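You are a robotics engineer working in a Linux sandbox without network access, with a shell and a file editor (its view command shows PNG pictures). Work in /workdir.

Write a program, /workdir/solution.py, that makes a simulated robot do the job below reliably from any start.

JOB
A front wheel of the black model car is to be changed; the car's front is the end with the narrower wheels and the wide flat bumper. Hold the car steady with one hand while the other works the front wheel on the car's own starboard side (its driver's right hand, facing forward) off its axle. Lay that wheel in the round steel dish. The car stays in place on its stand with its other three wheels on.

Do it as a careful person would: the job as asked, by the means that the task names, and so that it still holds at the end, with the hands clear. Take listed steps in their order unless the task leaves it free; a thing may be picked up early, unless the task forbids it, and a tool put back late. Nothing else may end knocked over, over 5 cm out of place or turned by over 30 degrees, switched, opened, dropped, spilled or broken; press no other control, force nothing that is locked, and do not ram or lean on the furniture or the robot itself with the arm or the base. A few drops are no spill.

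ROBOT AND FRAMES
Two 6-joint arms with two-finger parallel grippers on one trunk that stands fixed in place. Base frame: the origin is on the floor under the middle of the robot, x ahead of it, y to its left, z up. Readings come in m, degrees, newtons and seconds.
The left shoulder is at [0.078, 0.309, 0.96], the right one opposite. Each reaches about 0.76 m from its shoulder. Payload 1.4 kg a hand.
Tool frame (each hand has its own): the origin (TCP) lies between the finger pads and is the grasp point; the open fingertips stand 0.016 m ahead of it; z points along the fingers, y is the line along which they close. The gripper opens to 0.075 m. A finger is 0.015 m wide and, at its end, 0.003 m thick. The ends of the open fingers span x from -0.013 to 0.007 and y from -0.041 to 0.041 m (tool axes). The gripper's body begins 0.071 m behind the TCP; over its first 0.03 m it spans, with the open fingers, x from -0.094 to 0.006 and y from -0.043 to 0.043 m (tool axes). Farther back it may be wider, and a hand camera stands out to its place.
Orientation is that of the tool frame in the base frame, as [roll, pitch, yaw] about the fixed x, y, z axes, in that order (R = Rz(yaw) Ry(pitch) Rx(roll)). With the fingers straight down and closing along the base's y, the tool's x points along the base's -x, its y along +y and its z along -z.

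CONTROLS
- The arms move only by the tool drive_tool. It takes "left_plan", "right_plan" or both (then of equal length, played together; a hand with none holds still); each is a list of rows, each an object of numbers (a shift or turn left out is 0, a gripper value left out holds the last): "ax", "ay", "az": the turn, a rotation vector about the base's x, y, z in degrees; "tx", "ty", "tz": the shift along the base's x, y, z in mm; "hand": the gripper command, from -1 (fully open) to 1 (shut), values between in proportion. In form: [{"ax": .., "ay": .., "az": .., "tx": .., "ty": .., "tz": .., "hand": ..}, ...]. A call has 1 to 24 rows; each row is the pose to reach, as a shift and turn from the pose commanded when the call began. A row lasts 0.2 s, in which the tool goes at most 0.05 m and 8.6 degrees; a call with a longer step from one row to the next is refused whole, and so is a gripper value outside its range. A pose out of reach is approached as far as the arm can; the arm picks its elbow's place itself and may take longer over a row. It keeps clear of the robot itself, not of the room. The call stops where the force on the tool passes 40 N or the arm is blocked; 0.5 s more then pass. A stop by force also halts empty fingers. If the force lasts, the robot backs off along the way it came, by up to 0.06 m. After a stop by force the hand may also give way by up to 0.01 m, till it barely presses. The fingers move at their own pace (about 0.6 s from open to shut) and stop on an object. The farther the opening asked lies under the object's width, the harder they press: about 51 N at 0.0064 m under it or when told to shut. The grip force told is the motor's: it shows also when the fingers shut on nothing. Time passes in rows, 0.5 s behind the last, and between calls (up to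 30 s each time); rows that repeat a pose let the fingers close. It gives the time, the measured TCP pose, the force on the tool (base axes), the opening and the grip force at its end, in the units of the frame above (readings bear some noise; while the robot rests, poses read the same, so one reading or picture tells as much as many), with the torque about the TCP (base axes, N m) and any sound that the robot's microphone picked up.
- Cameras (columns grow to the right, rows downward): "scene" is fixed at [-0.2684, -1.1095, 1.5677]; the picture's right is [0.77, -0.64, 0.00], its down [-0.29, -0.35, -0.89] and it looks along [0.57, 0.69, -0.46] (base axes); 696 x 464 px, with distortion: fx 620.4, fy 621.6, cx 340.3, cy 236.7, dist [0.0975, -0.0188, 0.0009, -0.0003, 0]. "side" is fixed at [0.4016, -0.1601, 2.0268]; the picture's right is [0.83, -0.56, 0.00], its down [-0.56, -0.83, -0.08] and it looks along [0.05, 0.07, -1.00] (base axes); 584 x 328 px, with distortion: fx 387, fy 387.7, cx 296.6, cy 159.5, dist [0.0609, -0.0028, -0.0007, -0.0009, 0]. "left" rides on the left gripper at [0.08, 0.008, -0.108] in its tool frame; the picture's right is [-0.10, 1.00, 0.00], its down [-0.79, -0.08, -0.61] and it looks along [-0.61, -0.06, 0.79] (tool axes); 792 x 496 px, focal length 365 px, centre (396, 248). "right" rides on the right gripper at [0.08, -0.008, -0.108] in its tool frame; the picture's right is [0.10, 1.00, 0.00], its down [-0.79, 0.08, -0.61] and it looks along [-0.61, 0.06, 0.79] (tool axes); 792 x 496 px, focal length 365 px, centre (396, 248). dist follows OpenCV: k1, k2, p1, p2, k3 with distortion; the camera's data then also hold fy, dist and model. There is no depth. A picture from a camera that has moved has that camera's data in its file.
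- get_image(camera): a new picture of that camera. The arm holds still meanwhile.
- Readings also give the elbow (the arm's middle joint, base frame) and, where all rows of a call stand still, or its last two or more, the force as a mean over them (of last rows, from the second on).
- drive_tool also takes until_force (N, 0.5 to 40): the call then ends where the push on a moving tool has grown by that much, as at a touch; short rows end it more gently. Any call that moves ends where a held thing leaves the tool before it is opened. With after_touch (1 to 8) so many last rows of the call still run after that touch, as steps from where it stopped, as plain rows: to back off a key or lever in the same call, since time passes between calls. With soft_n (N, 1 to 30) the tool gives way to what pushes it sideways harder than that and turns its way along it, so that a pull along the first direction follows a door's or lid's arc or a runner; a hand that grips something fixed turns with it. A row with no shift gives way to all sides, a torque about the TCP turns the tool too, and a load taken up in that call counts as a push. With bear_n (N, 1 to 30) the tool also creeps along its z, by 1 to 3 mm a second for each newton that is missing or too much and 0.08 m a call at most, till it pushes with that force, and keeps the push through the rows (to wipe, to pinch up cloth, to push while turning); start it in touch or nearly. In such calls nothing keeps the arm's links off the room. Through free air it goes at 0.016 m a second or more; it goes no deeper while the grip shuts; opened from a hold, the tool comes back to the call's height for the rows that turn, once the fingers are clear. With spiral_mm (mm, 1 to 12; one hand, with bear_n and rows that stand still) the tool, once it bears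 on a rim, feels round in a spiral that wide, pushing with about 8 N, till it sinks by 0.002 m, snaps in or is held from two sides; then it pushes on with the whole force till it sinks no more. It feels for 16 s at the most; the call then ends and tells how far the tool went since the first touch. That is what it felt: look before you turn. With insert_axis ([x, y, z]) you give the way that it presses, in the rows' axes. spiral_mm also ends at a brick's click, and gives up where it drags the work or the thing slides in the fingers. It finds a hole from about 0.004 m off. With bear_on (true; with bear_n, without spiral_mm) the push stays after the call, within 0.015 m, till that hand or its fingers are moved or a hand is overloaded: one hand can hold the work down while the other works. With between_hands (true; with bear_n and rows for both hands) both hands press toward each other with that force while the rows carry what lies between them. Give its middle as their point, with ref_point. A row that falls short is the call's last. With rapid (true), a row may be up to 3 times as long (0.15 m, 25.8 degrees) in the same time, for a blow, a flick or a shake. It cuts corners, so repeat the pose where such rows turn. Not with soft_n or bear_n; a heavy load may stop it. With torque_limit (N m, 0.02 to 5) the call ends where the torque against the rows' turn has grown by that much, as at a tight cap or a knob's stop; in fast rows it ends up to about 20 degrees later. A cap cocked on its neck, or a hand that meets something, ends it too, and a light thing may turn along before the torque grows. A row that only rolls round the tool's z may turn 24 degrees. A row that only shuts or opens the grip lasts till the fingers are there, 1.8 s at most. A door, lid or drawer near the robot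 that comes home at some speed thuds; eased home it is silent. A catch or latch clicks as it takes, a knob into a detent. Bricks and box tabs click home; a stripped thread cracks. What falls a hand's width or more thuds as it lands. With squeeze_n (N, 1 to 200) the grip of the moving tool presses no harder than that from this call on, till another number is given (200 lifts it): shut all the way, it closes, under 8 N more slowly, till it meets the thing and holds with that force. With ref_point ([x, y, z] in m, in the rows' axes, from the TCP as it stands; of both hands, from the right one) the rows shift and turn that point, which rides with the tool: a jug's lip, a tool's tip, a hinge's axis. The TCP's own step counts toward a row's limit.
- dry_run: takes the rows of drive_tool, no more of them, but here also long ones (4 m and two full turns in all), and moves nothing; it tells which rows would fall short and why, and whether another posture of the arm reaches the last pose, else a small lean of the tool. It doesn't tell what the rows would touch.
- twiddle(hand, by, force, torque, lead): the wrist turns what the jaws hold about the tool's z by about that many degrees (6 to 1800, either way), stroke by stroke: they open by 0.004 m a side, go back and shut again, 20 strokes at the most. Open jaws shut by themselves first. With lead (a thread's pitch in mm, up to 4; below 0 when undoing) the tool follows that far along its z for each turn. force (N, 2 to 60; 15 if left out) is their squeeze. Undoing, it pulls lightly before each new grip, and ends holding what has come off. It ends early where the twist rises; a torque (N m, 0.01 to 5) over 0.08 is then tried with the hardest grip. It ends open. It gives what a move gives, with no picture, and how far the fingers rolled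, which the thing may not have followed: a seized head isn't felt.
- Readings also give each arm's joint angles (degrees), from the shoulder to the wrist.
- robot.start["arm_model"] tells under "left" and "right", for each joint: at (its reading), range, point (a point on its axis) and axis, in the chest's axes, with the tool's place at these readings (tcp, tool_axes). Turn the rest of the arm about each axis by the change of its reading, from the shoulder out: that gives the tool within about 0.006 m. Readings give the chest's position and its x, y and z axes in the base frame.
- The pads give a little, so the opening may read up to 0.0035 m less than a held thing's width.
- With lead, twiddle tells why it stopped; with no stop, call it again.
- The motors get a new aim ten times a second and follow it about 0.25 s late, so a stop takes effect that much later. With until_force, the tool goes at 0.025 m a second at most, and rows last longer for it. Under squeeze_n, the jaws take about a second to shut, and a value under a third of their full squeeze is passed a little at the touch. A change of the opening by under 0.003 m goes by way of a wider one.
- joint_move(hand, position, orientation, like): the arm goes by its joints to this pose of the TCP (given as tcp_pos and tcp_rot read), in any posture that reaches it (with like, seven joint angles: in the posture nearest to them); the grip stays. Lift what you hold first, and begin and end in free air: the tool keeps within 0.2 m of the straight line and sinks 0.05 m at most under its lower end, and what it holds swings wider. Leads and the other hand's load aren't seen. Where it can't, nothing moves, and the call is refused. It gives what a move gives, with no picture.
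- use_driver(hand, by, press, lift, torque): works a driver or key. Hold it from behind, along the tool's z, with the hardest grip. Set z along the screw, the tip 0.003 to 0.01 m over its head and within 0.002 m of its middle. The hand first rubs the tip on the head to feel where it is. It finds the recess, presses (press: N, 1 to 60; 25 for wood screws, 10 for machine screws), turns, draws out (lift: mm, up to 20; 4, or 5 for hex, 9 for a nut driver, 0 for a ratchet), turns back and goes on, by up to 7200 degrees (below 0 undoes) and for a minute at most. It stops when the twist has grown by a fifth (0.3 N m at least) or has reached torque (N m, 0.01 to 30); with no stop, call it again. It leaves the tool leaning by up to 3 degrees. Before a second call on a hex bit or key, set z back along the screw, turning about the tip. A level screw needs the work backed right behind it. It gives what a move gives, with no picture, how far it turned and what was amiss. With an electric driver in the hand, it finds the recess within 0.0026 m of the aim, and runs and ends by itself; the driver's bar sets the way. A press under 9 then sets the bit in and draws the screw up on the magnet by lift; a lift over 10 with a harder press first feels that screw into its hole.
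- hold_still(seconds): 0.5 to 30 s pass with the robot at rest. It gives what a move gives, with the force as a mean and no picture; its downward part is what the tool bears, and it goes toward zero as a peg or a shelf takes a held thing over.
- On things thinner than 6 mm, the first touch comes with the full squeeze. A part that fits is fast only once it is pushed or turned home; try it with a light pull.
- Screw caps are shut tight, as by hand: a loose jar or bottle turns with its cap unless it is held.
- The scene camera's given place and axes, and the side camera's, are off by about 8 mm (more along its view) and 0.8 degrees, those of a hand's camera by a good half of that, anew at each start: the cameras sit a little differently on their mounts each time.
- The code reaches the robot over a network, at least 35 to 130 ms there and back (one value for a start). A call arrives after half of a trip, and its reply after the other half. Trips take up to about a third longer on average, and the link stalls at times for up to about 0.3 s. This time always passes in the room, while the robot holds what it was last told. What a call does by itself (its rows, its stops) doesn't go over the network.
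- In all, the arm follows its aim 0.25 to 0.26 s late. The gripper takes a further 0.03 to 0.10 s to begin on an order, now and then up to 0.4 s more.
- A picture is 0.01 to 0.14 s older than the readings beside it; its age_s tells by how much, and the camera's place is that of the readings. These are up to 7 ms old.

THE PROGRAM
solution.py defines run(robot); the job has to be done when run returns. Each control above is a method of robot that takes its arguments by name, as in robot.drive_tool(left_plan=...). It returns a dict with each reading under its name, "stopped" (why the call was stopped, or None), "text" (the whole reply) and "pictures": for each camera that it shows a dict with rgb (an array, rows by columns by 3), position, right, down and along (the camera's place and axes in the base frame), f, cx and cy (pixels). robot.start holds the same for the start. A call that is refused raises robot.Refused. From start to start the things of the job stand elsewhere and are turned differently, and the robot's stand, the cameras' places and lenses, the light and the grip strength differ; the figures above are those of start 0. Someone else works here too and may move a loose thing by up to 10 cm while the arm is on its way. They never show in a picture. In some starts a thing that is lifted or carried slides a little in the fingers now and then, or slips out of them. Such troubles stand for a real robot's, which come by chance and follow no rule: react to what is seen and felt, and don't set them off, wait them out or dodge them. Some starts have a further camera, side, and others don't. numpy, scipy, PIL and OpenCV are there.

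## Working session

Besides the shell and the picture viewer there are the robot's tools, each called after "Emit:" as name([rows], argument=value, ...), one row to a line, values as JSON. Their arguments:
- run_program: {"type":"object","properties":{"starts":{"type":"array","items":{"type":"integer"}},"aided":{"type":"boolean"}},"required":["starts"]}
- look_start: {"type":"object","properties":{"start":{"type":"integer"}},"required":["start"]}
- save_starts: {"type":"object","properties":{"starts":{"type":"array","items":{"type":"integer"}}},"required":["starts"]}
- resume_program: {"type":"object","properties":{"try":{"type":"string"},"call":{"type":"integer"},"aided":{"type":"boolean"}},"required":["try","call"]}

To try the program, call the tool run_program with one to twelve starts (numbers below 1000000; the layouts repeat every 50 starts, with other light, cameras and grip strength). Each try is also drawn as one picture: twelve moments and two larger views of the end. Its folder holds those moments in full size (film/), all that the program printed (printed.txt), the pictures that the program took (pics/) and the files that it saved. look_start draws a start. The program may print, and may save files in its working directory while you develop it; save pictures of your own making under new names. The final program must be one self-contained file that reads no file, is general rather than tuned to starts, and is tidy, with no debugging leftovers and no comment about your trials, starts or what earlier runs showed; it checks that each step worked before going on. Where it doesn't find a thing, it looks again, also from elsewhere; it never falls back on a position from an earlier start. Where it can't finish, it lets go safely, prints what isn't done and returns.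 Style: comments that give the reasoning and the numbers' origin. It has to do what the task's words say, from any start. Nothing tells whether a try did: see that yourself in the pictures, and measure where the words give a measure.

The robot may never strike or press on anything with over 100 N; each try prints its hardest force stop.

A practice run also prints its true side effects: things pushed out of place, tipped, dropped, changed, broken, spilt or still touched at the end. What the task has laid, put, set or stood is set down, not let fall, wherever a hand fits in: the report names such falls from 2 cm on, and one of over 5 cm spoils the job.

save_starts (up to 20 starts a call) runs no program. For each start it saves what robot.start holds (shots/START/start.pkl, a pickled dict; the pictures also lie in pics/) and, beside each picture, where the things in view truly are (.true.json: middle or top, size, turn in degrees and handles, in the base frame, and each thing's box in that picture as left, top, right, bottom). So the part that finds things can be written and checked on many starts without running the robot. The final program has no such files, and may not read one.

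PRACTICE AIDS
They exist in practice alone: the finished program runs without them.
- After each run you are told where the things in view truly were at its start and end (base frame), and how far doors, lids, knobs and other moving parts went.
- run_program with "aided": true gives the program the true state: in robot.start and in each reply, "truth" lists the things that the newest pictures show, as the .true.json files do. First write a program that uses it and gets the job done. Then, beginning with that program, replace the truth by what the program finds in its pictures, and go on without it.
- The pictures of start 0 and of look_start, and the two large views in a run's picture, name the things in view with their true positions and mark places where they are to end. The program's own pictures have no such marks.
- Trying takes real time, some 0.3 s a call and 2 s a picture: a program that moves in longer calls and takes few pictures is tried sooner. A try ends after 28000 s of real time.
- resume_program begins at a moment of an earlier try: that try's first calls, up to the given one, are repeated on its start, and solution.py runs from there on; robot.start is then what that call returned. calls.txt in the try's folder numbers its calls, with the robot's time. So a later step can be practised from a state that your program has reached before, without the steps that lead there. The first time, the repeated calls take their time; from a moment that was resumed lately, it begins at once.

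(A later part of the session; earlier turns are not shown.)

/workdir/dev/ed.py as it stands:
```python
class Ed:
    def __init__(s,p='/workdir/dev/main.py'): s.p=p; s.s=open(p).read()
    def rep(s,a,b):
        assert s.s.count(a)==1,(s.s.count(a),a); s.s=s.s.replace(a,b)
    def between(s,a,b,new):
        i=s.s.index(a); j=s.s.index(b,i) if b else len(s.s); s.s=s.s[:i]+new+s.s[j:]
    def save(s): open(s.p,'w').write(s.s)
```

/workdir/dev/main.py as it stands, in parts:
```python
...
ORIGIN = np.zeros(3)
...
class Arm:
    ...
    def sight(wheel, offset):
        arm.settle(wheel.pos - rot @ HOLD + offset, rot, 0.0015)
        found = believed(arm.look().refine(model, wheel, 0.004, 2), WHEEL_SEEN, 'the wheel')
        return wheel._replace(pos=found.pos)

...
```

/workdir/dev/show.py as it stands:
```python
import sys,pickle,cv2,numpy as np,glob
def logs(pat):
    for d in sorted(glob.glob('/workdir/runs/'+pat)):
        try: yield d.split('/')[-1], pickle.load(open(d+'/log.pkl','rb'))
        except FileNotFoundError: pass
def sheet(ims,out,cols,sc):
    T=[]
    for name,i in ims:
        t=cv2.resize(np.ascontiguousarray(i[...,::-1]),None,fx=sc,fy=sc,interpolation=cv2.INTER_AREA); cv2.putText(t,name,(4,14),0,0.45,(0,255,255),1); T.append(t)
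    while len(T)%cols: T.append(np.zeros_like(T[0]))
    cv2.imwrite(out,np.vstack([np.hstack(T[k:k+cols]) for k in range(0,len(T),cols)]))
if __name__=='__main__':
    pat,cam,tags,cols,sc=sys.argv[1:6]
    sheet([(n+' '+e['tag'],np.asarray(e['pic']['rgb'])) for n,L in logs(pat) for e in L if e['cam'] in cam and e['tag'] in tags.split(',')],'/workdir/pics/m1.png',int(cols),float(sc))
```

View /workdir/pics/m1.png

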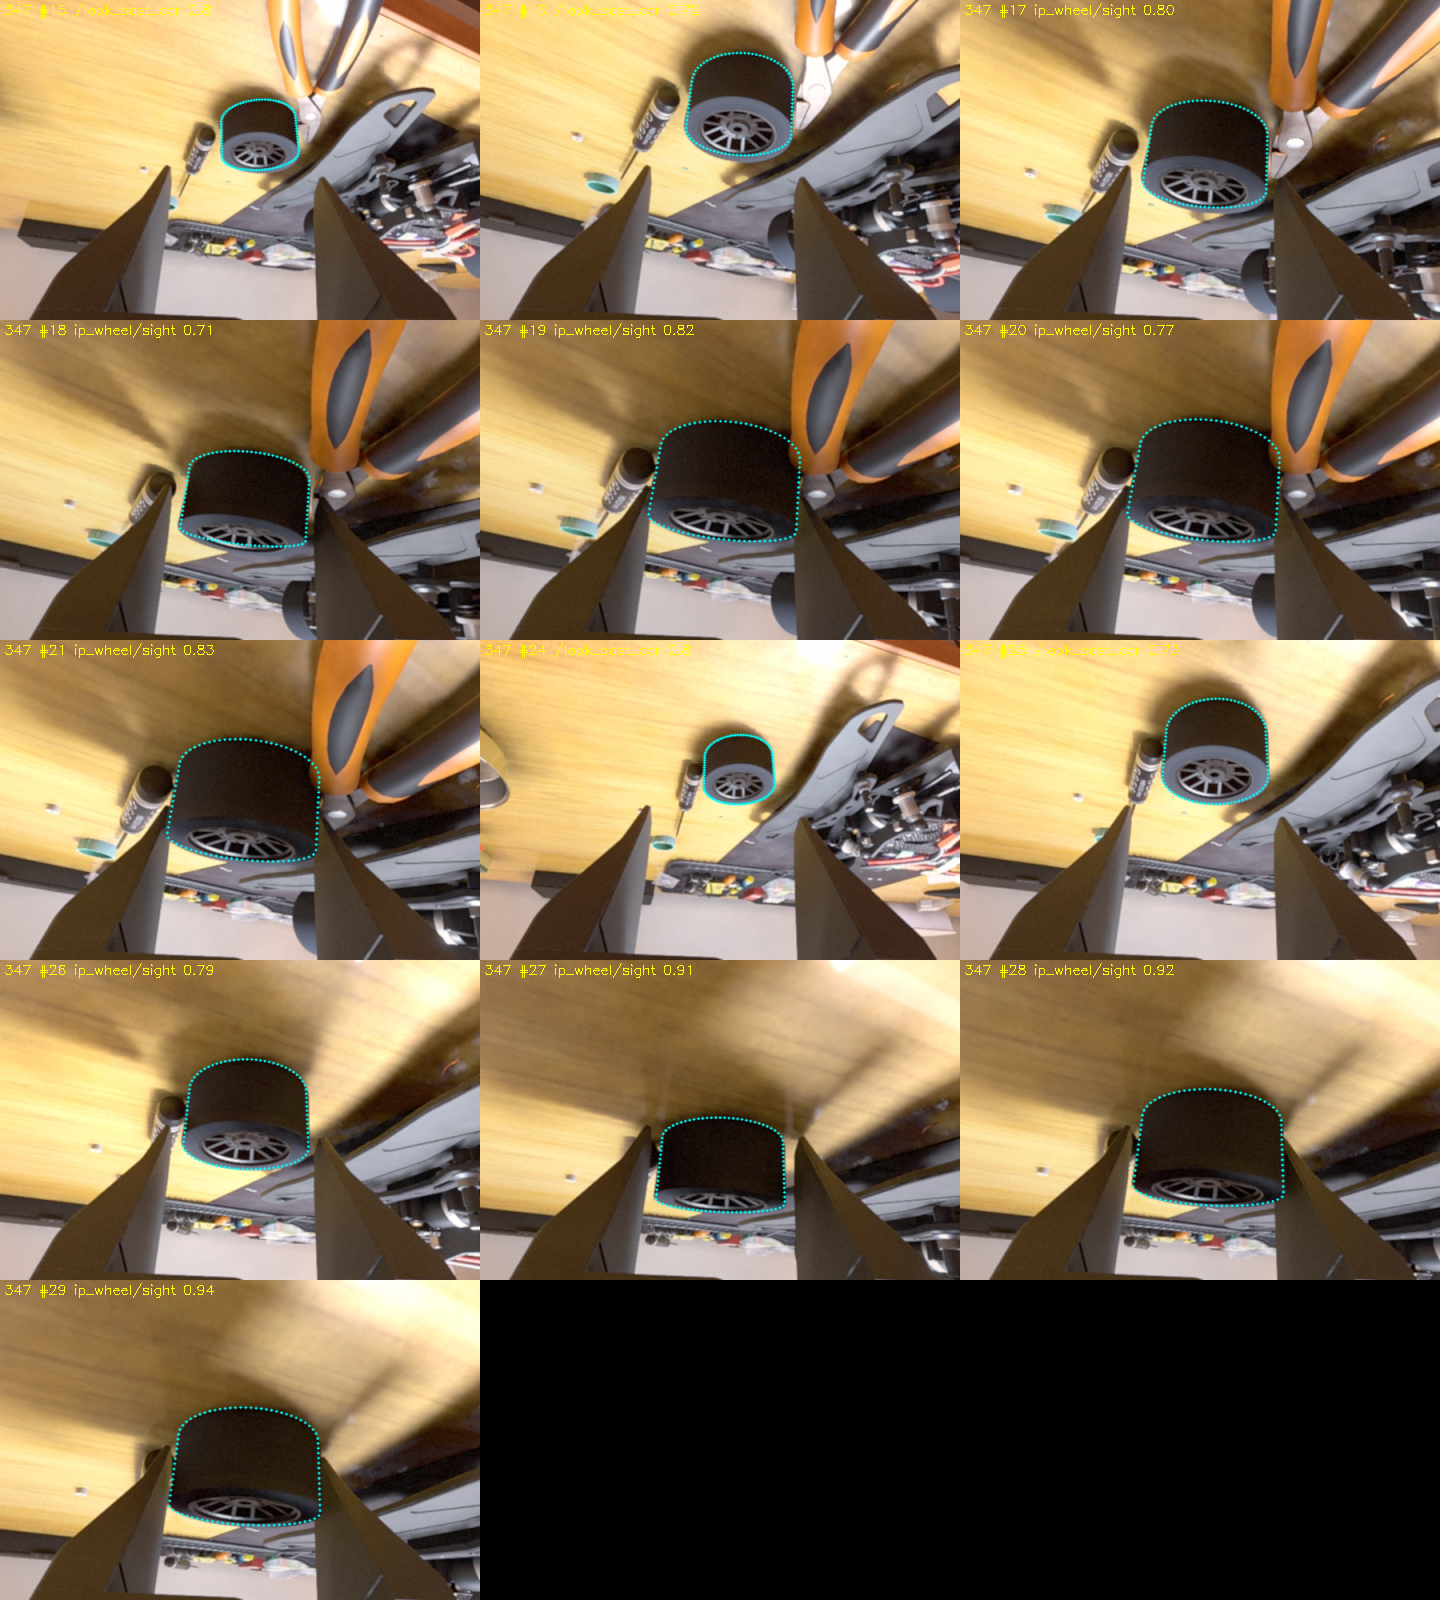

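```bash
cd /workdir; cat dev/t_entry.py; cat dev/see.py; python dev/t_entry.py '049_*' 2>&1 | head -50
```

```text
import sys,re; sys.path.insert(0,'/workdir/dev')
from see import *
for pat in sys.argv[1:]:
    for n,L in load(pat):
        g=[e for e in L if e['tag'].startswith('grip_wheel')]
        if not g: continue
        rot=tool(g[0]).rot; w=None; out=[]
        for line in open(f'/workdir/runs/{n}/notes.txt'):
            m=re.match(r'\s+#(\d+) grip_wheel',line)
            if m:
                f=L[int(m[1])]['fits'][0]; p=Pose(*f[2]); out.append('\n    <%s %.2f>'%(((p.pos-f[1][0])@rot*1000).round(1),p.score))
                if 'sight' in line: w=p.pos
            m=re.match(r'[\d.]+ r grip_wheel/(\w+).* -> (\[.*?\]) F(\[.*?\])',line)
            if m and w is not None:
                if m[1]=='grip': break
                d=(w-np.array(eval(m[2])))@rot*1000
                out.append('%d,%+.1f,%d(%d)'%(*d,round(np.linalg.norm(eval(m[3])))))
            if 'withdraw' in line and w is not None: break
        print(n[:3],n[9:],' '.join(out))
import sys,pickle,glob; sys.path.insert(0,'/workdir/dev')
import main as M
from main import *
from show import sheet
def load(pat):
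    for d in sorted(glob.glob('/workdir/runs/'+pat)):
        try: yield d.split('/')[-1],pickle.load(open(d+'/log.pkl','rb'))
        except FileNotFoundError: pass
def tool(e):
    s,c=e['state'],e['cam']; return Pose(np.array(s[c+'_tcp_pos']),Rotation.from_euler('xyz',s[c+'_tcp_rot'],degrees=True).as_matrix())
def view(e):
    v=View(dict(e['pic'],rgb=cv2.imdecode(e['pic']['png'],1)),e.get('mount',ORIGIN)); v.rgb=cv2.imdecode(e['pic']['png'],1)
    if e['cam'] in ('left','right'):
        f=FINGER+Y*e['state'][e['cam']+'_width']/2
        for s in (f,f*[1,-1,1],PALM): v.hide(tool(e).at(s))
    return v
def truth(e,name):
    return [t for t in e['truth'] or [] if t['name']==name]
def draw(v,fits):
    im=(255*(v.rgb/255.)**0.7).astype(np.uint8)
    for name,pose,col in fits:
        for c,_,n in getattr(M,name):
            for u in v.project(pose.at(v.outline(c,pose,max(n,40))[0])):
                if np.abs(u).max()<2000: cv2.circle(im,tuple((u*16).astype(int).tolist()),18,col,-1,cv2.LINE_AA,4)
    return im
if __name__=='__main__':
    ims=[]
    for a in sys.argv[3:]:
        pat,which=a.split(':')
        for n,L in load(pat):
            for i,e in enumerate(L):
                if str(i) in which.split(',') or any(w in e['tag'] for w in which.split(',') if not w.isdigit()):
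                    ims.append(('%s #%d %s'%(n,i,' '.join('%.2f'%f[2][2] for f in e['fits'][-3:])),draw(view(e),[(f[0],Pose(*f[2]),(0,255,255)) for f in e['fits'] if f[0]])[:400,100:700]))
    sheet(ims,'/workdir/pics/m1.png',int(sys.argv[1]),float(sys.argv[2]))
049 319 
    <[-0.5 -0.9 -0.5] 0.66> 13,-0.5,47(5) 19,-1.6,49(4) 13,+3.8,20(6) 16,-0.8,14(5) 13,+0.7,13(5) 
    <[-0.6 -1.7 -0.4] 0.53> -6,+0.3,7(4) -7,-0.2,7(4) 
    <[ 1.9  2.8 -0.3] 0.61> -8,+0.6,7(5) 
    <[-0.   0.3 -0.3] 0.61>
049 321 
    <[-0.8  0.1  0.7] 0.70> 13,+1.6,48(5) 17,+0.1,50(5) 17,-1.4,18(7) 13,+1.5,15(4) 14,-1.1,13(1) 
    <[0.3 0.5 0.3] 0.72> -6,+1.5,7(6) -7,+0.7,7(4) 
    <[ 1.5  2.2 -0.6] 0.65> -6,+0.4,7(4) 
    <[ 0.  -0.  -0.1] 0.64>
049 322 
    <[-0.1  1.  -0.2] 0.72> 16,-1.2,48(4) 15,+1.2,18(5) 13,+1.7,13(4) 13,-0.1,13(2) 
    <[-1.5 -1.4 -1.7] 0.62> -5,-0.4,7(5) -6,-0.6,7(3) -6,-0.5,7(4) 
    <[ 2.1  2.9 -0.7] 0.73> -10,+1.9,7(4) -9,+1.7,7(3) -9,+1.7,7(3) -9,+1.7,8(3) -9,+1.6,8(4) 
    <[-0.8  0.1  0.4] 0.73>
049 325 
    <[-0.4 -0.6  0.5] 0.69> 15,-1.6,48(4) 16,-0.9,50(4) 15,+4.7,17(4) 18,-1.2,13(4) 13,+2.1,12(4) 12,+1.2,13(3) 13,-1.2,12(3) 
    <[1.8 2.  0.4] 0.64> -6,+0.4,9(4) -7,+0.5,8(4) 
    <[ 1.5  0.  -1.1] 0.56>
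049 341 
    <[ 0.4  0.2 -1.2] 0.62> 15,+0.1,48(4) 17,+0.2,49(5) 14,-0.1,18(5) 15,-0.7,14(3) 15,-0.2,13(3) 
    <[-0.5 -0.7 -1.5] 0.58> -7,+0.1,7(5) 
    <[ 1.5  2.8 -0.4] 0.67> -8,+0.2,7(5) 
    <[-0.8  0.1  0.4] 0.70>
049 347 
    <[-0.1 -0.2 -0.4] 0.64> 15,+0.6,47(5) 17,+0.4,49(3) 17,-2.2,18(7) 13,+1.5,15(3) 13,+1.2,14(3) 15,-1.7,12(4) 15,-1.5,12(3) 
    <[0.7 2.5 1.2] 0.65> -7,+1.7,8(4) -8,+1.6,7(5) -8,+0.3,8(4) 
    <[ 1.2  1.2 -1.7] 0.67>
```

```bash
cd /workdir; python - <<'EOF'
import sys; sys.path.insert(0,'dev')
from ed import Ed
e=Ed()
e.rep("""    for _ in range(3):
        wheel = sight(wheel, ORIGIN)
""","""    # Where gravity does not take up the joints' play, the hand trails a move by about 3 mm.
    for lead in (-aside * [0.005, 0.005, 0], ORIGIN, ORIGIN):
        wheel = sight(wheel, lead)
""")
e.save()
EOF
cat dev/main.py dev/harness.py > solution.py
```

```text
(no output)
```

Emit:
run_program(starts=[328,329,330,331,332,333,334,335,336,337,338,339])

```text
start 328: the program ran to its end; ended at 92 s after 67 calls; force stops 0; side effects: none; picture: runs/050_start328/film.png
truly, at the start (base frame, m): model car middle [0.634, 0.069, 0.936], turned -90.0 degrees; right front axle middle [0.522, -0.048, 0.896], turned to -0.0 degrees (shut 0.0, open 360.0); steel parts dish middle [0.637, -0.421, 0.871], turned -123.0 degrees; front wheel middle [0.528, -0.047, 0.896], turned -86.0 degrees; pliers middle [0.546, -0.177, 0.857], turned -153.0 degrees; pliers handle middle [0.539, -0.208, 0.858], turned to 0.0 degrees (shut 0.0, open 32.0); body clip middle [0.581, -0.096, 0.914], turned -65.0 degrees; right body post middle [0.585, -0.095, 0.909], turned to -0.0 degrees (shut -90.0, open 90.0); red battery lead middle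 [0.544, 0.029, 0.908]; black battery lead middle [0.55, 0.029, 0.909]; right front battery strap middle [0.549, 0.04, 0.895], turned -90.0 degrees; right battery plug middle [0.544, 0.06, 0.907], turned 3.0 degrees; rear wheel middle [0.512, 0.244, 0.901], turned -86.0 degrees; pack A connector middle [0.543, 0.084, 0.907], turned to -0.0 degrees (shut 0.0, open 40.0); battery pack middle [0.538, 0.098, 0.9], turned -87.0 degrees; right rear battery strap middle [0.543, 0.133, 0.896], turned -90.0 degrees
truly, at the end (base frame, m): model car middle [0.635, 0.069, 0.936], turned -90.0 degrees; right front axle middle [0.523, -0.048, 0.896], turned to 18.6 degrees (shut 0.0, open 360.0); steel parts dish middle [0.637, -0.422, 0.871], turned -124.0 degrees; rear wheel middle [0.512, 0.243, 0.901], turned -86.0 degrees; right rear battery strap middle [0.543, 0.132, 0.896], turned -90.0 degrees; pack A connector middle [0.543, 0.084, 0.907], turned to -0.0 degrees (shut 0.0, open 40.0); right battery plug middle [0.545, 0.059, 0.907], turned 4.0 degrees; pinion gear middle [0.574, 0.167, 0.91], turned to 107.6 degrees (shut 0.0, open 360.0); spur gear middle [0.568, 0.201, 0.906], turned to -37.3 degrees (shut 0.0, open 360.0); battery pack middle [0.539, 0.097, 0.9], turned -86.0 degrees; red battery lead middle [0.545, 0.028, 0.908]; right front battery strap middle [0.549, 0.039, 0.895], turned -90.0 degrees; black battery lead middle [0.551, 0.028, 0.909]; car power switch middle [0.591, 0.036, 0.915], slid to 0.0 (shut 0.0, open 0.004); cooling fan middle [0.623, 0.085, 0.916], turned to 0.0 degrees (shut 0.0, open 360.0); right steering knuckle middle [0.535, -0.048, 0.896], turned to -0.3 degrees (shut -14.0, open 14.0)
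truly, parts that move: right front axle turns from 0 (shut) to 360 (open) degrees: -0 at the start, -0 to 18.9 on the way, 18.6 at the end; pliers handle turns from 0 (shut) to 32 (open) degrees: 0 at the start, 0 to 0 on the way, 0 at the end; right body post turns from -90 (shut) to 90 (open) degrees: -0 at the start, -0 to -0 on the way, 0 at the end; pack A connector turns from 0 (shut) to 40 (open) degrees: -0 at the start, -0 to -0 on the way, -0 at the end; spur gear turns from 0 (shut) to 360 (open) degrees: 0 at the start, -37.3 to 0 on the way, -37.3 at the end; pinion gear turns from 0 (shut) to 360 (open) degrees: -0 at the start, -0 to 107.6 on the way, 107.6 at the end; right rear axle turns from 0 (shut) to 360 (open) degrees: -0 at the start, -0 to -0 on the way, -0 at the end; car power switch slides from 0 (shut) to 4 (open) mm: 0 at the start, 0 to 0 on the way, 0 at the end
The starboard front wheel is off the car and lies in the dish.

start 329: the program ran to its end; ended at 91 s after 70 calls; force stops 0; side effects: none; picture: runs/050_start329/film.png
truly, at the start (base frame, m): model car middle [0.584, 0.069, 0.936], turned -90.0 degrees; right front axle middle [0.472, -0.047, 0.896], turned to -0.0 degrees (shut 0.0, open 360.0); steel parts dish middle [0.522, -0.416, 0.871], turned 173.0 degrees; front wheel middle [0.478, -0.047, 0.896], turned -86.0 degrees; right steering knuckle middle [0.484, -0.047, 0.896], turned to 0.0 degrees (shut -14.0, open 14.0); red battery lead middle [0.494, 0.029, 0.908]; pliers middle [0.496, -0.177, 0.857], turned -153.0 degrees; black battery lead middle [0.5, 0.029, 0.909]; right front battery strap middle [0.499, 0.04, 0.895], turned -90.0 degrees; right battery plug middle [0.494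, 0.06, 0.907], turned 4.0 degrees; right body post middle [0.535, -0.095, 0.909], turned to -0.0 degrees (shut -90.0, open 90.0); pliers handle middle [0.489, -0.208, 0.858], turned to 0.0 degrees (shut 0.0, open 32.0); pack A connector middle [0.493, 0.084, 0.907], turned to -0.0 degrees (shut 0.0, open 40.0); rear wheel middle [0.462, 0.244, 0.901], turned -86.0 degrees; battery pack middle [0.488, 0.098, 0.9], turned -86.0 degrees; right rear battery strap middle [0.493, 0.133, 0.896], turned -90.0 degrees
truly, at the end (base frame, m): model car middle [0.585, 0.069, 0.936], turned -90.0 degrees; right front axle middle [0.473, -0.048, 0.896], turned to 33.3 degrees (shut 0.0, open 360.0); steel parts dish middle [0.522, -0.416, 0.871], turned 173.0 degrees; rear wheel middle [0.462, 0.243, 0.901], turned -86.0 degrees; right rear battery strap middle [0.493, 0.132, 0.896], turned -90.0 degrees; pack A connector middle [0.493, 0.084, 0.907], turned to -0.0 degrees (shut 0.0, open 40.0); pinion gear middle [0.524, 0.167, 0.91], turned to 192.6 degrees (shut 0.0, open 360.0); spur gear middle [0.518, 0.201, 0.906], turned to -66.7 degrees (shut 0.0, open 360.0); right battery plug middle [0.495, 0.059, 0.907], turned 4.0 degrees; battery pack middle [0.488, 0.097, 0.9], turned -86.0 degrees; red battery lead middle [0.495, 0.028, 0.908]; right front battery strap middle [0.499, 0.039, 0.895], turned -90.0 degrees; black battery lead middle [0.501, 0.028, 0.909]; front wheel middle [0.522, -0.415, 0.881], turned -137.0 degrees; car power switch middle [0.54, 0.036, 0.915], slid to 0.0 (shut 0.0, open 0.004); cooling fan middle [0.572, 0.085, 0.916], turned to -0.0 degrees (shut 0.0, open 360.0)
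truly, parts that move: right front axle turns from 0 (shut) to 360 (open) degrees: -0 at the start, -0 to 33.4 on the way, 33.3 at the end; right steering knuckle turns from -14 (shut) to 14 (open) degrees: 0 at the start, -0.4 to 0 on the way, -0.4 at the end; right body post turns from -90 (shut) to 90 (open) degrees: -0 at the start, -0 to -0 on the way, -0 at the end; pliers handle turns from 0 (shut) to 32 (open) degrees: 0 at the start, 0 to 0 on the way, 0 at the end; pack A connector turns from 0 (shut) to 40 (open) degrees: -0 at the start, -0 to -0 on the way, -0 at the end; spur gear turns from 0 (shut) to 360 (open) degrees: 0 at the start, -66.7 to 0 on the way, -66.7 at the end; pinion gear turns from 0 (shut) to 360 (open) degrees: -0 at the start, -0 to 192.6 on the way, 192.6 at the end; right rear axle turns from 0 (shut) to 360 (open) degrees: -0 at the start, -0 to -0 on the way, -0 at the end
The starboard front wheel is off the car and lies in the dish.

start 330: the program ran to its end; ended at 95 s after 74 calls; force stops 0; side effects: none; picture: runs/050_start330/film.png
truly, at the start (base frame, m): model car middle [0.584, 0.069, 0.936], turned -90.0 degrees; right front axle middle [0.472, -0.047, 0.896], turned to -0.0 degrees (shut 0.0, open 360.0); steel parts dish middle [0.557, -0.411, 0.871], turned -11.0 degrees; right rear battery strap middle [0.493, 0.133, 0.896], turned -90.0 degrees; rear wheel middle [0.462, 0.244, 0.901], turned -86.0 degrees; pack A connector middle [0.493, 0.084, 0.907], turned to -0.0 degrees (shut 0.0, open 40.0); right battery plug middle [0.494, 0.06, 0.907], turned 3.0 degrees; battery pack middle [0.488, 0.098, 0.9], turned -87.0 degrees; red battery lead middle [0.494, 0.029, 0.908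]; pinion gear middle [0.523, 0.168, 0.91], turned to -0.0 degrees (shut 0.0, open 360.0); right front battery strap middle [0.499, 0.04, 0.895], turned -90.0 degrees; spur gear middle [0.518, 0.201, 0.906], turned to 0.0 degrees (shut 0.0, open 360.0); front wheel middle [0.478, -0.047, 0.896], turned -86.0 degrees; right steering knuckle middle [0.484, -0.047, 0.896], turned to 0.0 degrees (shut -14.0, open 14.0); pliers middle [0.496, -0.177, 0.857], turned -153.0 degrees; body clip middle [0.531, -0.096, 0.914], turned -65.0 degrees
truly, at the end (base frame, m): model car middle [0.585, 0.069, 0.936], turned -90.0 degrees; right front axle middle [0.473, -0.049, 0.896], turned to 0.3 degrees (shut 0.0, open 360.0); steel parts dish middle [0.557, -0.411, 0.871], turned -11.0 degrees; rear wheel middle [0.462, 0.243, 0.901], turned -86.0 degrees; right rear battery strap middle [0.493, 0.131, 0.896], turned -90.0 degrees; pack A connector middle [0.493, 0.083, 0.907], turned to -0.0 degrees (shut 0.0, open 40.0); pinion gear middle [0.524, 0.167, 0.91], turned to 1.5 degrees (shut 0.0, open 360.0); spur gear middle [0.518, 0.2, 0.906], turned to -0.5 degrees (shut 0.0, open 360.0); right battery plug middle [0.495, 0.059, 0.907], turned 4.0 degrees; battery pack middle [0.488, 0.097, 0.9], turned -86.0 degrees; red battery lead middle [0.495, 0.028, 0.908]; right front battery strap middle [0.499, 0.039, 0.895], turned -90.0 degrees; black battery lead middle [0.501, 0.028, 0.909]; car power switch middle [0.54, 0.036, 0.915], slid to 0.0 (shut 0.0, open 0.004); front wheel middle [0.559, -0.406, 0.881], turned -173.0 degrees; right steering knuckle middle [0.485, -0.048, 0.896], turned to -0.4 degrees (shut -14.0, open 14.0)
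truly, parts that move: right front axle turns from 0 (shut) to 360 (open) degrees: -0 at the start, -0 to 0.4 on the way, 0.3 at the end; pack A connector turns from 0 (shut) to 40 (open) degrees: -0 at the start, -0 to -0 on the way, -0 at the end; pinion gear turns from 0 (shut) to 360 (open) degrees: -0 at the start, -0 to 1.5 on the way, 1.5 at the end; spur gear turns from 0 (shut) to 360 (open) degrees: 0 at the start, -0.5 to 0 on the way, -0.5 at the end; right steering knuckle turns from -14 (shut) to 14 (open) degrees: 0 at the start, -0.4 to 0 on the way, -0.4 at the end; right body post turns from -90 (shut) to 90 (open) degrees: -0 at the start, -0 to -0 on the way, -0 at the end; pliers handle turns from 0 (shut) to 32 (open) degrees: 0 at the start, 0 to 0 on the way, 0 at the end; right rear axle turns from 0 (shut) to 360 (open) degrees: -0 at the start, -0 to -0 on the way, -0 at the end
The starboard front wheel is off the car and lies in the dish.

start 331: the program ran to its end; ended at 95 s after 68 calls; force stops 0; side effects: none; picture: runs/050_start331/film.png
truly, at the start (base frame, m): model car middle [0.534, 0.019, 0.936], turned -90.0 degrees; right front axle middle [0.422, -0.097, 0.896], turned to -0.0 degrees (shut 0.0, open 360.0); steel parts dish middle [0.49, -0.535, 0.871], turned -68.0 degrees; front wheel middle [0.428, -0.097, 0.896], turned -86.0 degrees; body clip middle [0.481, -0.146, 0.914], turned -65.0 degrees; pliers middle [0.446, -0.227, 0.857], turned -153.0 degrees; right body post middle [0.485, -0.145, 0.909], turned to -0.0 degrees (shut -90.0, open 90.0); pliers handle middle [0.439, -0.258, 0.858], turned to 0.0 degrees (shut 0.0, open 32.0); red battery lead middle [0.444, -0.021,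 0.908]; right front battery strap middle [0.449, -0.01, 0.895], turned -90.0 degrees; right battery plug middle [0.444, 0.01, 0.907], turned 3.0 degrees; pack A connector middle [0.443, 0.034, 0.907], turned to -0.0 degrees (shut 0.0, open 40.0); battery pack middle [0.438, 0.048, 0.9], turned -87.0 degrees; body clip middle [0.574, -0.137, 0.914], turned -144.0 degrees; rear wheel middle [0.412, 0.194, 0.901], turned -86.0 degrees; left body post middle [0.576, -0.141, 0.909], turned to -0.0 degrees (shut -90.0, open 90.0)
truly, at the end (base frame, m): model car middle [0.535, 0.019, 0.936], turned -90.0 degrees; right front axle middle [0.423, -0.098, 0.896], turned to -3.3 degrees (shut 0.0, open 360.0); steel parts dish middle [0.49, -0.535, 0.871], turned -68.0 degrees; rear wheel middle [0.412, 0.193, 0.901], turned -86.0 degrees; spur gear middle [0.468, 0.151, 0.906], turned to 6.5 degrees (shut 0.0, open 360.0); pinion gear middle [0.474, 0.118, 0.91], turned to -18.8 degrees (shut 0.0, open 360.0); right rear battery strap middle [0.443, 0.082, 0.896], turned -90.0 degrees; pack A connector middle [0.443, 0.034, 0.907], turned to -0.0 degrees (shut 0.0, open 40.0); battery pack middle [0.438, 0.048, 0.9], turned -86.0 degrees; right battery plug middle [0.445, 0.009, 0.907], turned 4.0 degrees; right front battery strap middle [0.449, -0.011, 0.895], turned -90.0 degrees; red battery lead middle [0.445, -0.022, 0.907]; pliers handle middle [0.439, -0.258, 0.858], turned to 0.0 degrees (shut 0.0, open 32.0); black battery lead middle [0.451, -0.022, 0.909]; cooling fan middle [0.522, 0.035, 0.916], turned to 0.0 degrees (shut 0.0, open 360.0); pliers middle [0.446, -0.227, 0.857], turned -153.0 degrees
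truly, parts that move: right front axle turns from 0 (shut) to 360 (open) degrees: -0 at the start, -3.4 to -0 on the way, -3.3 at the end; right body post turns from -90 (shut) to 90 (open) degrees: -0 at the start, -0 to -0 on the way, -0 at the end; pliers handle turns from 0 (shut) to 32 (open) degrees: 0 at the start, 0 to 0 on the way, 0 at the end; pack A connector turns from 0 (shut) to 40 (open) degrees: -0 at the start, -0 to -0 on the way, -0 at the end; left body post turns from -90 (shut) to 90 (open) degrees: -0 at the start, -0 to -0 on the way, 0 at the end; spur gear turns from 0 (shut) to 360 (open) degrees: 0 at the start, 0 to 6.5 on the way, 6.5 at the end; pinion gear turns from 0 (shut) to 360 (open) degrees: -0 at the start, -18.8 to -0 on the way, -18.8 at the end; right rear axle turns from 0 (shut) to 360 (open) degrees: -0 at the start, -0 to -0 on the way, -0 at the end
!! 89.7 right withdraw/back_out/travel ['row 4 (row 4: joint 4 at its end (1 is at the shoulder); short by 0.008 m and 0.0 degrees)'] None None
The starboard front wheel is off the car and lies in the dish.

start 332: the program ran to its end; ended at 98 s after 69 calls; force stops 0; side effects: none; picture: runs/050_start332/film.png
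truly, at the start (base frame, m): model car middle [0.534, 0.069, 0.936], turned -90.0 degrees; right front axle middle [0.422, -0.047, 0.896], turned to -0.0 degrees (shut 0.0, open 360.0); steel parts dish middle [0.564, -0.471, 0.871], turned -136.0 degrees; rear wheel middle [0.412, 0.244, 0.901], turned -86.0 degrees; right rear battery strap middle [0.443, 0.133, 0.896], turned -90.0 degrees; front wheel middle [0.428, -0.047, 0.896], turned -86.0 degrees; pack A connector middle [0.443, 0.084, 0.907], turned to -0.0 degrees (shut 0.0, open 40.0); pliers middle [0.446, -0.177, 0.857], turned -153.0 degrees; body clip middle [0.481, -0.096, 0.914], turned -65.0 degrees; battery pack middle [0.438, 0.098, 0.9], turned -87.0 degrees; pinion gear middle [0.473, 0.168, 0.91], turned to -0.0 degrees (shut 0.0, open 360.0); right battery plug middle [0.444, 0.06, 0.907], turned 3.0 degrees; spur gear middle [0.468, 0.201, 0.906], turned to 0.0 degrees (shut 0.0, open 360.0); right body post middle [0.485, -0.095, 0.909], turned to -0.0 degrees (shut -90.0, open 90.0); pliers handle middle [0.439, -0.208, 0.858], turned to 0.0 degrees (shut 0.0, open 32.0); red battery lead middle [0.444, 0.029, 0.908]
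truly, at the end (base frame, m): model car middle [0.535, 0.069, 0.936], turned -90.0 degrees; right front axle middle [0.424, -0.049, 0.896], turned to 12.3 degrees (shut 0.0, open 360.0); steel parts dish middle [0.564, -0.471, 0.871], turned -136.0 degrees; right rear battery strap middle [0.444, 0.131, 0.896], turned -90.0 degrees; rear wheel middle [0.412, 0.243, 0.901], turned -86.0 degrees; pack A connector middle [0.444, 0.083, 0.907], turned to -0.0 degrees (shut 0.0, open 40.0); pinion gear middle [0.474, 0.167, 0.91], turned to 71.2 degrees (shut 0.0, open 360.0); spur gear middle [0.468, 0.2, 0.906], turned to -24.7 degrees (shut 0.0, open 360.0); right battery plug middle [0.445, 0.058, 0.907], turned 4.0 degrees; battery pack middle [0.439, 0.097, 0.9], turned -86.0 degrees; red battery lead middle [0.446, 0.027, 0.907]; black battery lead middle [0.452, 0.028, 0.909]; right front battery strap middle [0.45, 0.039, 0.895], turned -90.0 degrees; car power switch middle [0.491, 0.036, 0.915], slid to 0.0 (shut 0.0, open 0.004); cooling fan middle [0.523, 0.085, 0.916], turned to -0.0 degrees (shut 0.0, open 360.0); right steering knuckle middle [0.435, -0.048, 0.896], turned to -1.0 degrees (shut -14.0, open 14.0)
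truly, parts that move: right front axle turns from 0 (shut) to 360 (open) degrees: -0 at the start, -0 to 12.3 on the way, 12.3 at the end; pack A connector turns from 0 (shut) to 40 (open) degrees: -0 at the start, -0 to -0 on the way, -0 at the end; pinion gear turns from 0 (shut) to 360 (open) degrees: -0 at the start, -0 to 71.2 on the way, 71.2 at the end; spur gear turns from 0 (shut) to 360 (open) degrees: 0 at the start, -24.7 to 0 on the way, -24.7 at the end; right body post turns from -90 (shut) to 90 (open) degrees: -0 at the start, -0 to -0 on the way, -0 at the end; pliers handle turns from 0 (shut) to 32 (open) degrees: 0 at the start, 0 to 0 on the way, 0 at the end; cooling fan turns from 0 (shut) to 360 (open) degrees: 0 at the start, 0 to 0 on the way, -0 at the end; left body post turns from -90 (shut) to 90 (open) degrees: -0 at the start, -0 to -0 on the way, 0 at the end
!! 26.0 right face_wheel/travel ["row 5 (row 5: the arm would meet the robot's body; short by 0.01 m and 0.0 degrees)"] None None
The starboard front wheel is off the car and lies in the dish.

start 333: the program ran to its end; ended at 93 s after 67 calls; force stops 0; side effects: none; picture: runs/050_start333/film.png
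truly, at the start (base frame, m): model car middle [0.634, 0.119, 0.936], turned -90.0 degrees; steel parts dish middle [0.623, -0.402, 0.871], turned 21.0 degrees; pliers middle [0.546, -0.127, 0.857], turned -153.0 degrees; pack A connector middle [0.543, 0.134, 0.907], turned to -0.0 degrees (shut 0.0, open 40.0); right rear battery strap middle [0.543, 0.183, 0.896], turned -90.0 degrees; right battery plug middle [0.544, 0.11, 0.907], turned 3.0 degrees; pliers handle middle [0.539, -0.158, 0.858], turned to 0.0 degrees (shut 0.0, open 32.0); battery pack middle [0.538, 0.148, 0.9], turned -87.0 degrees; red battery lead middle [0.544, 0.079, 0.908]; rear wheel middle [0.512, 0.294, 0.901], turned -86.0 degrees; front wheel middle [0.528, 0.003, 0.896], turned -86.0 degrees; right front battery strap middle [0.549, 0.09, 0.895], turned -90.0 degrees; black battery lead middle [0.55, 0.079, 0.909]; body clip middle [0.581, -0.046, 0.914], turned -65.0 degrees; pinion gear middle [0.573, 0.218, 0.91], turned to -0.0 degrees (shut 0.0, open 360.0); right body post middle [0.585, -0.045, 0.909], turned to -0.0 degrees (shut -90.0, open 90.0)
truly, at the end (base frame, m): model car middle [0.635, 0.119, 0.936], turned -90.0 degrees; right front axle middle [0.523, 0.002, 0.896], turned to 6.7 degrees (shut 0.0, open 360.0); steel parts dish middle [0.623, -0.402, 0.871], turned 21.0 degrees; pack A connector middle [0.544, 0.134, 0.907], turned to -0.0 degrees (shut 0.0, open 40.0); right battery plug middle [0.545, 0.109, 0.907], turned 4.0 degrees; right rear battery strap middle [0.544, 0.182, 0.896], turned -90.0 degrees; red battery lead middle [0.545, 0.078, 0.908]; black battery lead middle [0.551, 0.078, 0.909]; battery pack middle [0.539, 0.148, 0.9], turned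 -86.0 degrees; right front battery strap middle [0.55, 0.089, 0.895], turned -90.0 degrees; rear wheel middle [0.512, 0.293, 0.901], turned -86.0 degrees; pinion gear middle [0.574, 0.217, 0.91], turned to 38.7 degrees (shut 0.0, open 360.0); spur gear middle [0.568, 0.251, 0.906], turned to -13.4 degrees (shut 0.0, open 360.0); car power switch middle [0.591, 0.086, 0.915], slid to 0.0 (shut 0.0, open 0.004); right steering knuckle middle [0.535, 0.003, 0.896], turned to -0.7 degrees (shut -14.0, open 14.0); cooling fan middle [0.623, 0.135, 0.916], turned to -0.0 degrees (shut 0.0, open 360.0)
truly, parts that move: pack A connector turns from 0 (shut) to 40 (open) degrees: -0 at the start, -0 to -0 on the way, -0 at the end; pliers handle turns from 0 (shut) to 32 (open) degrees: 0 at the start, 0 to 0 on the way, 0 at the end; pinion gear turns from 0 (shut) to 360 (open) degrees: -0 at the start, -0 to 38.7 on the way, 38.7 at the end; right body post turns from -90 (shut) to 90 (open) degrees: -0 at the start, -0 to -0 on the way, -0 at the end; spur gear turns from 0 (shut) to 360 (open) degrees: 0 at the start, -13.4 to 0 on the way, -13.4 at the end; cooling fan turns from 0 (shut) to 360 (open) degrees: 0 at the start, 0 to 0 on the way, -0 at the end; car power switch slides from 0 (shut) to 4 (open) mm: 0 at the start, 0 to 0 on the way, 0 at the end; right front axle turns from 0 (shut) to 360 (open) degrees: -0 at the start, -0 to 7.3 on the way, 6.7 at the end
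The starboard front wheel is off the car and lies in the dish.

start 334: the program ran to its end; ended at 90 s after 69 calls; force stops 0; side effects: none; picture: runs/050_start334/film.png
truly, at the start (base frame, m): model car middle [0.584, 0.069, 0.936], turned -90.0 degrees; steel parts dish middle [0.528, -0.396, 0.871], turned -150.0 degrees; front wheel middle [0.478, -0.047, 0.896], turned -86.0 degrees; pliers middle [0.496, -0.177, 0.857], turned -153.0 degrees; body clip middle [0.531, -0.096, 0.914], turned -65.0 degrees; pliers handle middle [0.489, -0.208, 0.858], turned to 0.0 degrees (shut 0.0, open 32.0); right body post middle [0.535, -0.095, 0.909], turned to -0.0 degrees (shut -90.0, open 90.0); red battery lead middle [0.494, 0.029, 0.908]; black battery lead middle [0.5, 0.029, 0.909]; right front battery strap middle [0.499, 0.04, 0.895], turned -90.0 degrees; right battery plug middle [0.494, 0.06, 0.907], turned 3.0 degrees; pack A connector middle [0.493, 0.084, 0.907], turned to -0.0 degrees (shut 0.0, open 40.0); rear wheel middle [0.462, 0.244, 0.901], turned -86.0 degrees; battery pack middle [0.488, 0.098, 0.9], turned -87.0 degrees; body clip middle [0.624, -0.087, 0.914], turned -144.0 degrees; left body post middle [0.626, -0.091, 0.909], turned to -0.0 degrees (shut -90.0, open 90.0)
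truly, at the end (base frame, m): model car middle [0.585, 0.069, 0.936], turned -90.0 degrees; right front axle middle [0.473, -0.048, 0.896], turned to 6.0 degrees (shut 0.0, open 360.0); steel parts dish middle [0.528, -0.396, 0.871], turned -150.0 degrees; rear wheel middle [0.462, 0.243, 0.901], turned -86.0 degrees; right rear battery strap middle [0.493, 0.132, 0.896], turned -90.0 degrees; pack A connector middle [0.493, 0.084, 0.907], turned to -0.0 degrees (shut 0.0, open 40.0); pinion gear middle [0.524, 0.167, 0.91], turned to 34.9 degrees (shut 0.0, open 360.0); spur gear middle [0.518, 0.201, 0.906], turned to -12.1 degrees (shut 0.0, open 360.0); right battery plug middle [0.495, 0.059, 0.907], turned 4.0 degrees; battery pack middle [0.488, 0.097, 0.9], turned -86.0 degrees; red battery lead middle [0.495, 0.028, 0.908]; right front battery strap middle [0.499, 0.039, 0.895], turned -90.0 degrees; black battery lead middle [0.501, 0.028, 0.909]; front wheel middle [0.53, -0.392, 0.881], turned -165.0 degrees; car power switch middle [0.54, 0.036, 0.915], slid to 0.0 (shut 0.0, open 0.004); cooling fan middle [0.572, 0.085, 0.916], turned to -0.0 degrees (shut 0.0, open 360.0)
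truly, parts that move: pliers handle turns from 0 (shut) to 32 (open) degrees: 0 at the start, 0 to 0 on the way, 0 at the end; right body post turns from -90 (shut) to 90 (open) degrees: -0 at the start, -0 to -0 on the way, -0 at the end; pack A connector turns from 0 (shut) to 40 (open) degrees: -0 at the start, -0 to -0 on the way, -0 at the end; left body post turns from -90 (shut) to 90 (open) degrees: -0 at the start, -0 to -0 on the way, -0 at the end; spur gear turns from 0 (shut) to 360 (open) degrees: 0 at the start, -12.1 to 0 on the way, -12.1 at the end; pinion gear turns from 0 (shut) to 360 (open) degrees: -0 at the start, -0 to 34.9 on the way, 34.9 at the end; car power switch slides from 0 (shut) to 4 (open) mm: 0 at the start, 0 to 0 on the way, 0 at the end; right front axle turns from 0 (shut) to 360 (open) degrees: -0 at the start, -0 to 6.3 on the way, 6 at the end
The starboard front wheel is off the car and lies in the dish.

start 335: the program ran to its end; ended at 95 s after 72 calls; force stops 0; side effects: none; picture: runs/050_start335/film.png
truly, at the start (base frame, m): model car middle [0.584, 0.019, 0.936], turned -90.0 degrees; right front axle middle [0.472, -0.097, 0.896], turned to -0.0 degrees (shut 0.0, open 360.0); steel parts dish middle [0.635, -0.448, 0.871], turned -56.0 degrees; front wheel middle [0.478, -0.097, 0.896], turned -86.0 degrees; pliers middle [0.496, -0.227, 0.857], turned -153.0 degrees; right steering knuckle middle [0.484, -0.097, 0.896], turned to 0.0 degrees (shut -14.0, open 14.0); pliers handle middle [0.489, -0.258, 0.858], turned to 0.0 degrees (shut 0.0, open 32.0); body clip middle [0.531, -0.146, 0.914], turned -65.0 degrees; right body post middle [0.535, -0.145, 0.909], turned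 to -0.0 degrees (shut -90.0, open 90.0); red battery lead middle [0.494, -0.021, 0.908]; right front battery strap middle [0.499, -0.01, 0.895], turned -90.0 degrees; right battery plug middle [0.494, 0.01, 0.907], turned 3.0 degrees; rear wheel middle [0.462, 0.194, 0.901], turned -86.0 degrees; pack A connector middle [0.493, 0.034, 0.907], turned to -0.0 degrees (shut 0.0, open 40.0); battery pack middle [0.488, 0.048, 0.9], turned -87.0 degrees; body clip middle [0.624, -0.137, 0.914], turned -144.0 degrees
truly, at the end (base frame, m): model car middle [0.585, 0.019, 0.936], turned -90.0 degrees; right front axle middle [0.473, -0.098, 0.896], turned to 3.2 degrees (shut 0.0, open 360.0); steel parts dish middle [0.635, -0.448, 0.871], turned -56.0 degrees; rear wheel middle [0.462, 0.193, 0.901], turned -86.0 degrees; right rear battery strap middle [0.493, 0.082, 0.896], turned -90.0 degrees; spur gear middle [0.518, 0.15, 0.906], turned to -6.4 degrees (shut 0.0, open 360.0); pinion gear middle [0.524, 0.117, 0.91], turned to 18.5 degrees (shut 0.0, open 360.0); pack A connector middle [0.493, 0.033, 0.907], turned to -0.0 degrees (shut 0.0, open 40.0); battery pack middle [0.489, 0.047, 0.9], turned -86.0 degrees; right battery plug middle [0.495, 0.009, 0.907], turned 4.0 degrees; red battery lead middle [0.495, -0.022, 0.907]; right front battery strap middle [0.499, -0.011, 0.895], turned -90.0 degrees; black battery lead middle [0.501, -0.022, 0.909]; pliers handle middle [0.489, -0.258, 0.858], turned to 0.0 degrees (shut 0.0, open 32.0); pliers middle [0.496, -0.227, 0.857], turned -153.0 degrees; car power switch middle [0.54, -0.014, 0.915], slid to 0.0 (shut 0.0, open 0.004)
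truly, parts that move: right front axle turns from 0 (shut) to 360 (open) degrees: -0 at the start, -0 to 3.2 on the way, 3.2 at the end; right steering knuckle turns from -14 (shut) to 14 (open) degrees: 0 at the start, -0.5 to 0 on the way, -0.5 at the end; pliers handle turns from 0 (shut) to 32 (open) degrees: 0 at the start, 0 to 0 on the way, 0 at the end; right body post turns from -90 (shut) to 90 (open) degrees: -0 at the start, -0 to -0 on the way, -0 at the end; pack A connector turns from 0 (shut) to 40 (open) degrees: -0 at the start, -0 to -0 on the way, -0 at the end; spur gear turns from 0 (shut) to 360 (open) degrees: 0 at the start, -6.4 to 0 on the way, -6.4 at the end; pinion gear turns from 0 (shut) to 360 (open) degrees: -0 at the start, -0 to 18.5 on the way, 18.5 at the end; right rear axle turns from 0 (shut) to 360 (open) degrees: -0 at the start, -0 to -0 on the way, -0 at the end
The starboard front wheel is off the car and lies in the dish.

start 336: the program ran to its end; ended at 98 s after 72 calls; force stops 0; side effects: none; picture: runs/050_start336/film.png
truly, at the start (base frame, m): model car middle [0.634, 0.069, 0.936], turned -90.0 degrees; right front axle middle [0.522, -0.047, 0.896], turned to -0.0 degrees (shut 0.0, open 360.0); steel parts dish middle [0.566, -0.486, 0.871], turned -110.0 degrees; right rear axle middle [0.508, 0.244, 0.901], turned to -0.0 degrees (shut 0.0, open 360.0); rear wheel middle [0.512, 0.244, 0.901], turned -86.0 degrees; right rear battery strap middle [0.543, 0.133, 0.896], turned -90.0 degrees; pack A connector middle [0.543, 0.084, 0.907], turned to -0.0 degrees (shut 0.0, open 40.0); right battery plug middle [0.544, 0.06, 0.907], turned 4.0 degrees; battery pack middle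 [0.538, 0.098, 0.9], turned -86.0 degrees; front wheel middle [0.528, -0.047, 0.896], turned -86.0 degrees; red battery lead middle [0.544, 0.029, 0.908]; right front battery strap middle [0.549, 0.04, 0.895], turned -90.0 degrees; pinion gear middle [0.573, 0.168, 0.91], turned to -0.0 degrees (shut 0.0, open 360.0); spur gear middle [0.568, 0.201, 0.906], turned to 0.0 degrees (shut 0.0, open 360.0); right steering knuckle middle [0.534, -0.047, 0.896], turned to 0.0 degrees (shut -14.0, open 14.0); black battery lead middle [0.55, 0.029, 0.909]
truly, at the end (base frame, m): model car middle [0.635, 0.069, 0.936], turned -90.0 degrees; right front axle middle [0.523, -0.048, 0.896], turned to 14.8 degrees (shut 0.0, open 360.0); steel parts dish middle [0.566, -0.486, 0.871], turned -110.0 degrees; rear wheel middle [0.512, 0.243, 0.901], turned -86.0 degrees; right rear battery strap middle [0.543, 0.132, 0.896], turned -90.0 degrees; pack A connector middle [0.543, 0.084, 0.907], turned to -0.0 degrees (shut 0.0, open 40.0); right battery plug middle [0.545, 0.059, 0.907], turned 4.0 degrees; pinion gear middle [0.574, 0.168, 0.91], turned to 85.7 degrees (shut 0.0, open 360.0); spur gear middle [0.568, 0.201, 0.906], turned to -29.7 degrees (shut 0.0, open 360.0); battery pack middle [0.539, 0.098, 0.9], turned -86.0 degrees; red battery lead middle [0.545, 0.028, 0.907]; right front battery strap middle [0.55, 0.039, 0.895], turned -90.0 degrees; black battery lead middle [0.551, 0.028, 0.909]; front wheel middle [0.566, -0.484, 0.881], turned 176.0 degrees; car power switch middle [0.591, 0.036, 0.915], slid to 0.0 (shut 0.0, open 0.004); cooling fan middle [0.623, 0.085, 0.916], turned to -0.0 degrees (shut 0.0, open 360.0)
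truly, parts that move: right front axle turns from 0 (shut) to 360 (open) degrees: -0 at the start, -0 to 14.9 on the way, 14.8 at the end; right rear axle turns from 0 (shut) to 360 (open) degrees: -0 at the start, -0 to -0 on the way, -0 at the end; pack A connector turns from 0 (shut) to 40 (open) degrees: -0 at the start, -0 to -0 on the way, -0 at the end; pinion gear turns from 0 (shut) to 360 (open) degrees: -0 at the start, -0 to 85.7 on the way, 85.7 at the end; spur gear turns from 0 (shut) to 360 (open) degrees: 0 at the start, -29.7 to 0 on the way, -29.7 at the end; right steering knuckle turns from -14 (shut) to 14 (open) degrees: 0 at the start, -0.8 to 0 on the way, -0.8 at the end; pliers handle turns from 0 (shut) to 32 (open) degrees: 0 at the start, 0 to 0 on the way, 0 at the end; right body post turns from -90 (shut) to 90 (open) degrees: -0 at the start, -0 to -0 on the way, -0 at the end
The starboard front wheel is off the car and lies in the dish.

start 337: the program ran to its end; ended at 97 s after 77 calls; force stops 0; side effects: none; picture: runs/050_start337/film.png
truly, at the start (base frame, m): model car middle [0.534, 0.069, 0.936], turned -90.0 degrees; right front axle middle [0.422, -0.047, 0.896], turned to -0.0 degrees (shut 0.0, open 360.0); steel parts dish middle [0.564, -0.447, 0.871], turned -134.0 degrees; rear wheel middle [0.412, 0.244, 0.901], turned -86.0 degrees; right rear battery strap middle [0.443, 0.133, 0.896], turned -90.0 degrees; front wheel middle [0.428, -0.047, 0.896], turned -86.0 degrees; pack A connector middle [0.443, 0.084, 0.907], turned to -0.0 degrees (shut 0.0, open 40.0); body clip middle [0.481, -0.096, 0.914], turned -65.0 degrees; pliers middle [0.446, -0.177, 0.857], turned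 -153.0 degrees; pinion gear middle [0.473, 0.168, 0.91], turned to -0.0 degrees (shut 0.0, open 360.0); battery pack middle [0.438, 0.098, 0.9], turned -87.0 degrees; spur gear middle [0.468, 0.201, 0.906], turned to 0.0 degrees (shut 0.0, open 360.0); right battery plug middle [0.444, 0.06, 0.907], turned 3.0 degrees; right body post middle [0.485, -0.095, 0.909], turned to -0.0 degrees (shut -90.0, open 90.0); pliers handle middle [0.439, -0.208, 0.858], turned to 0.0 degrees (shut 0.0, open 32.0); red battery lead middle [0.444, 0.029, 0.908]
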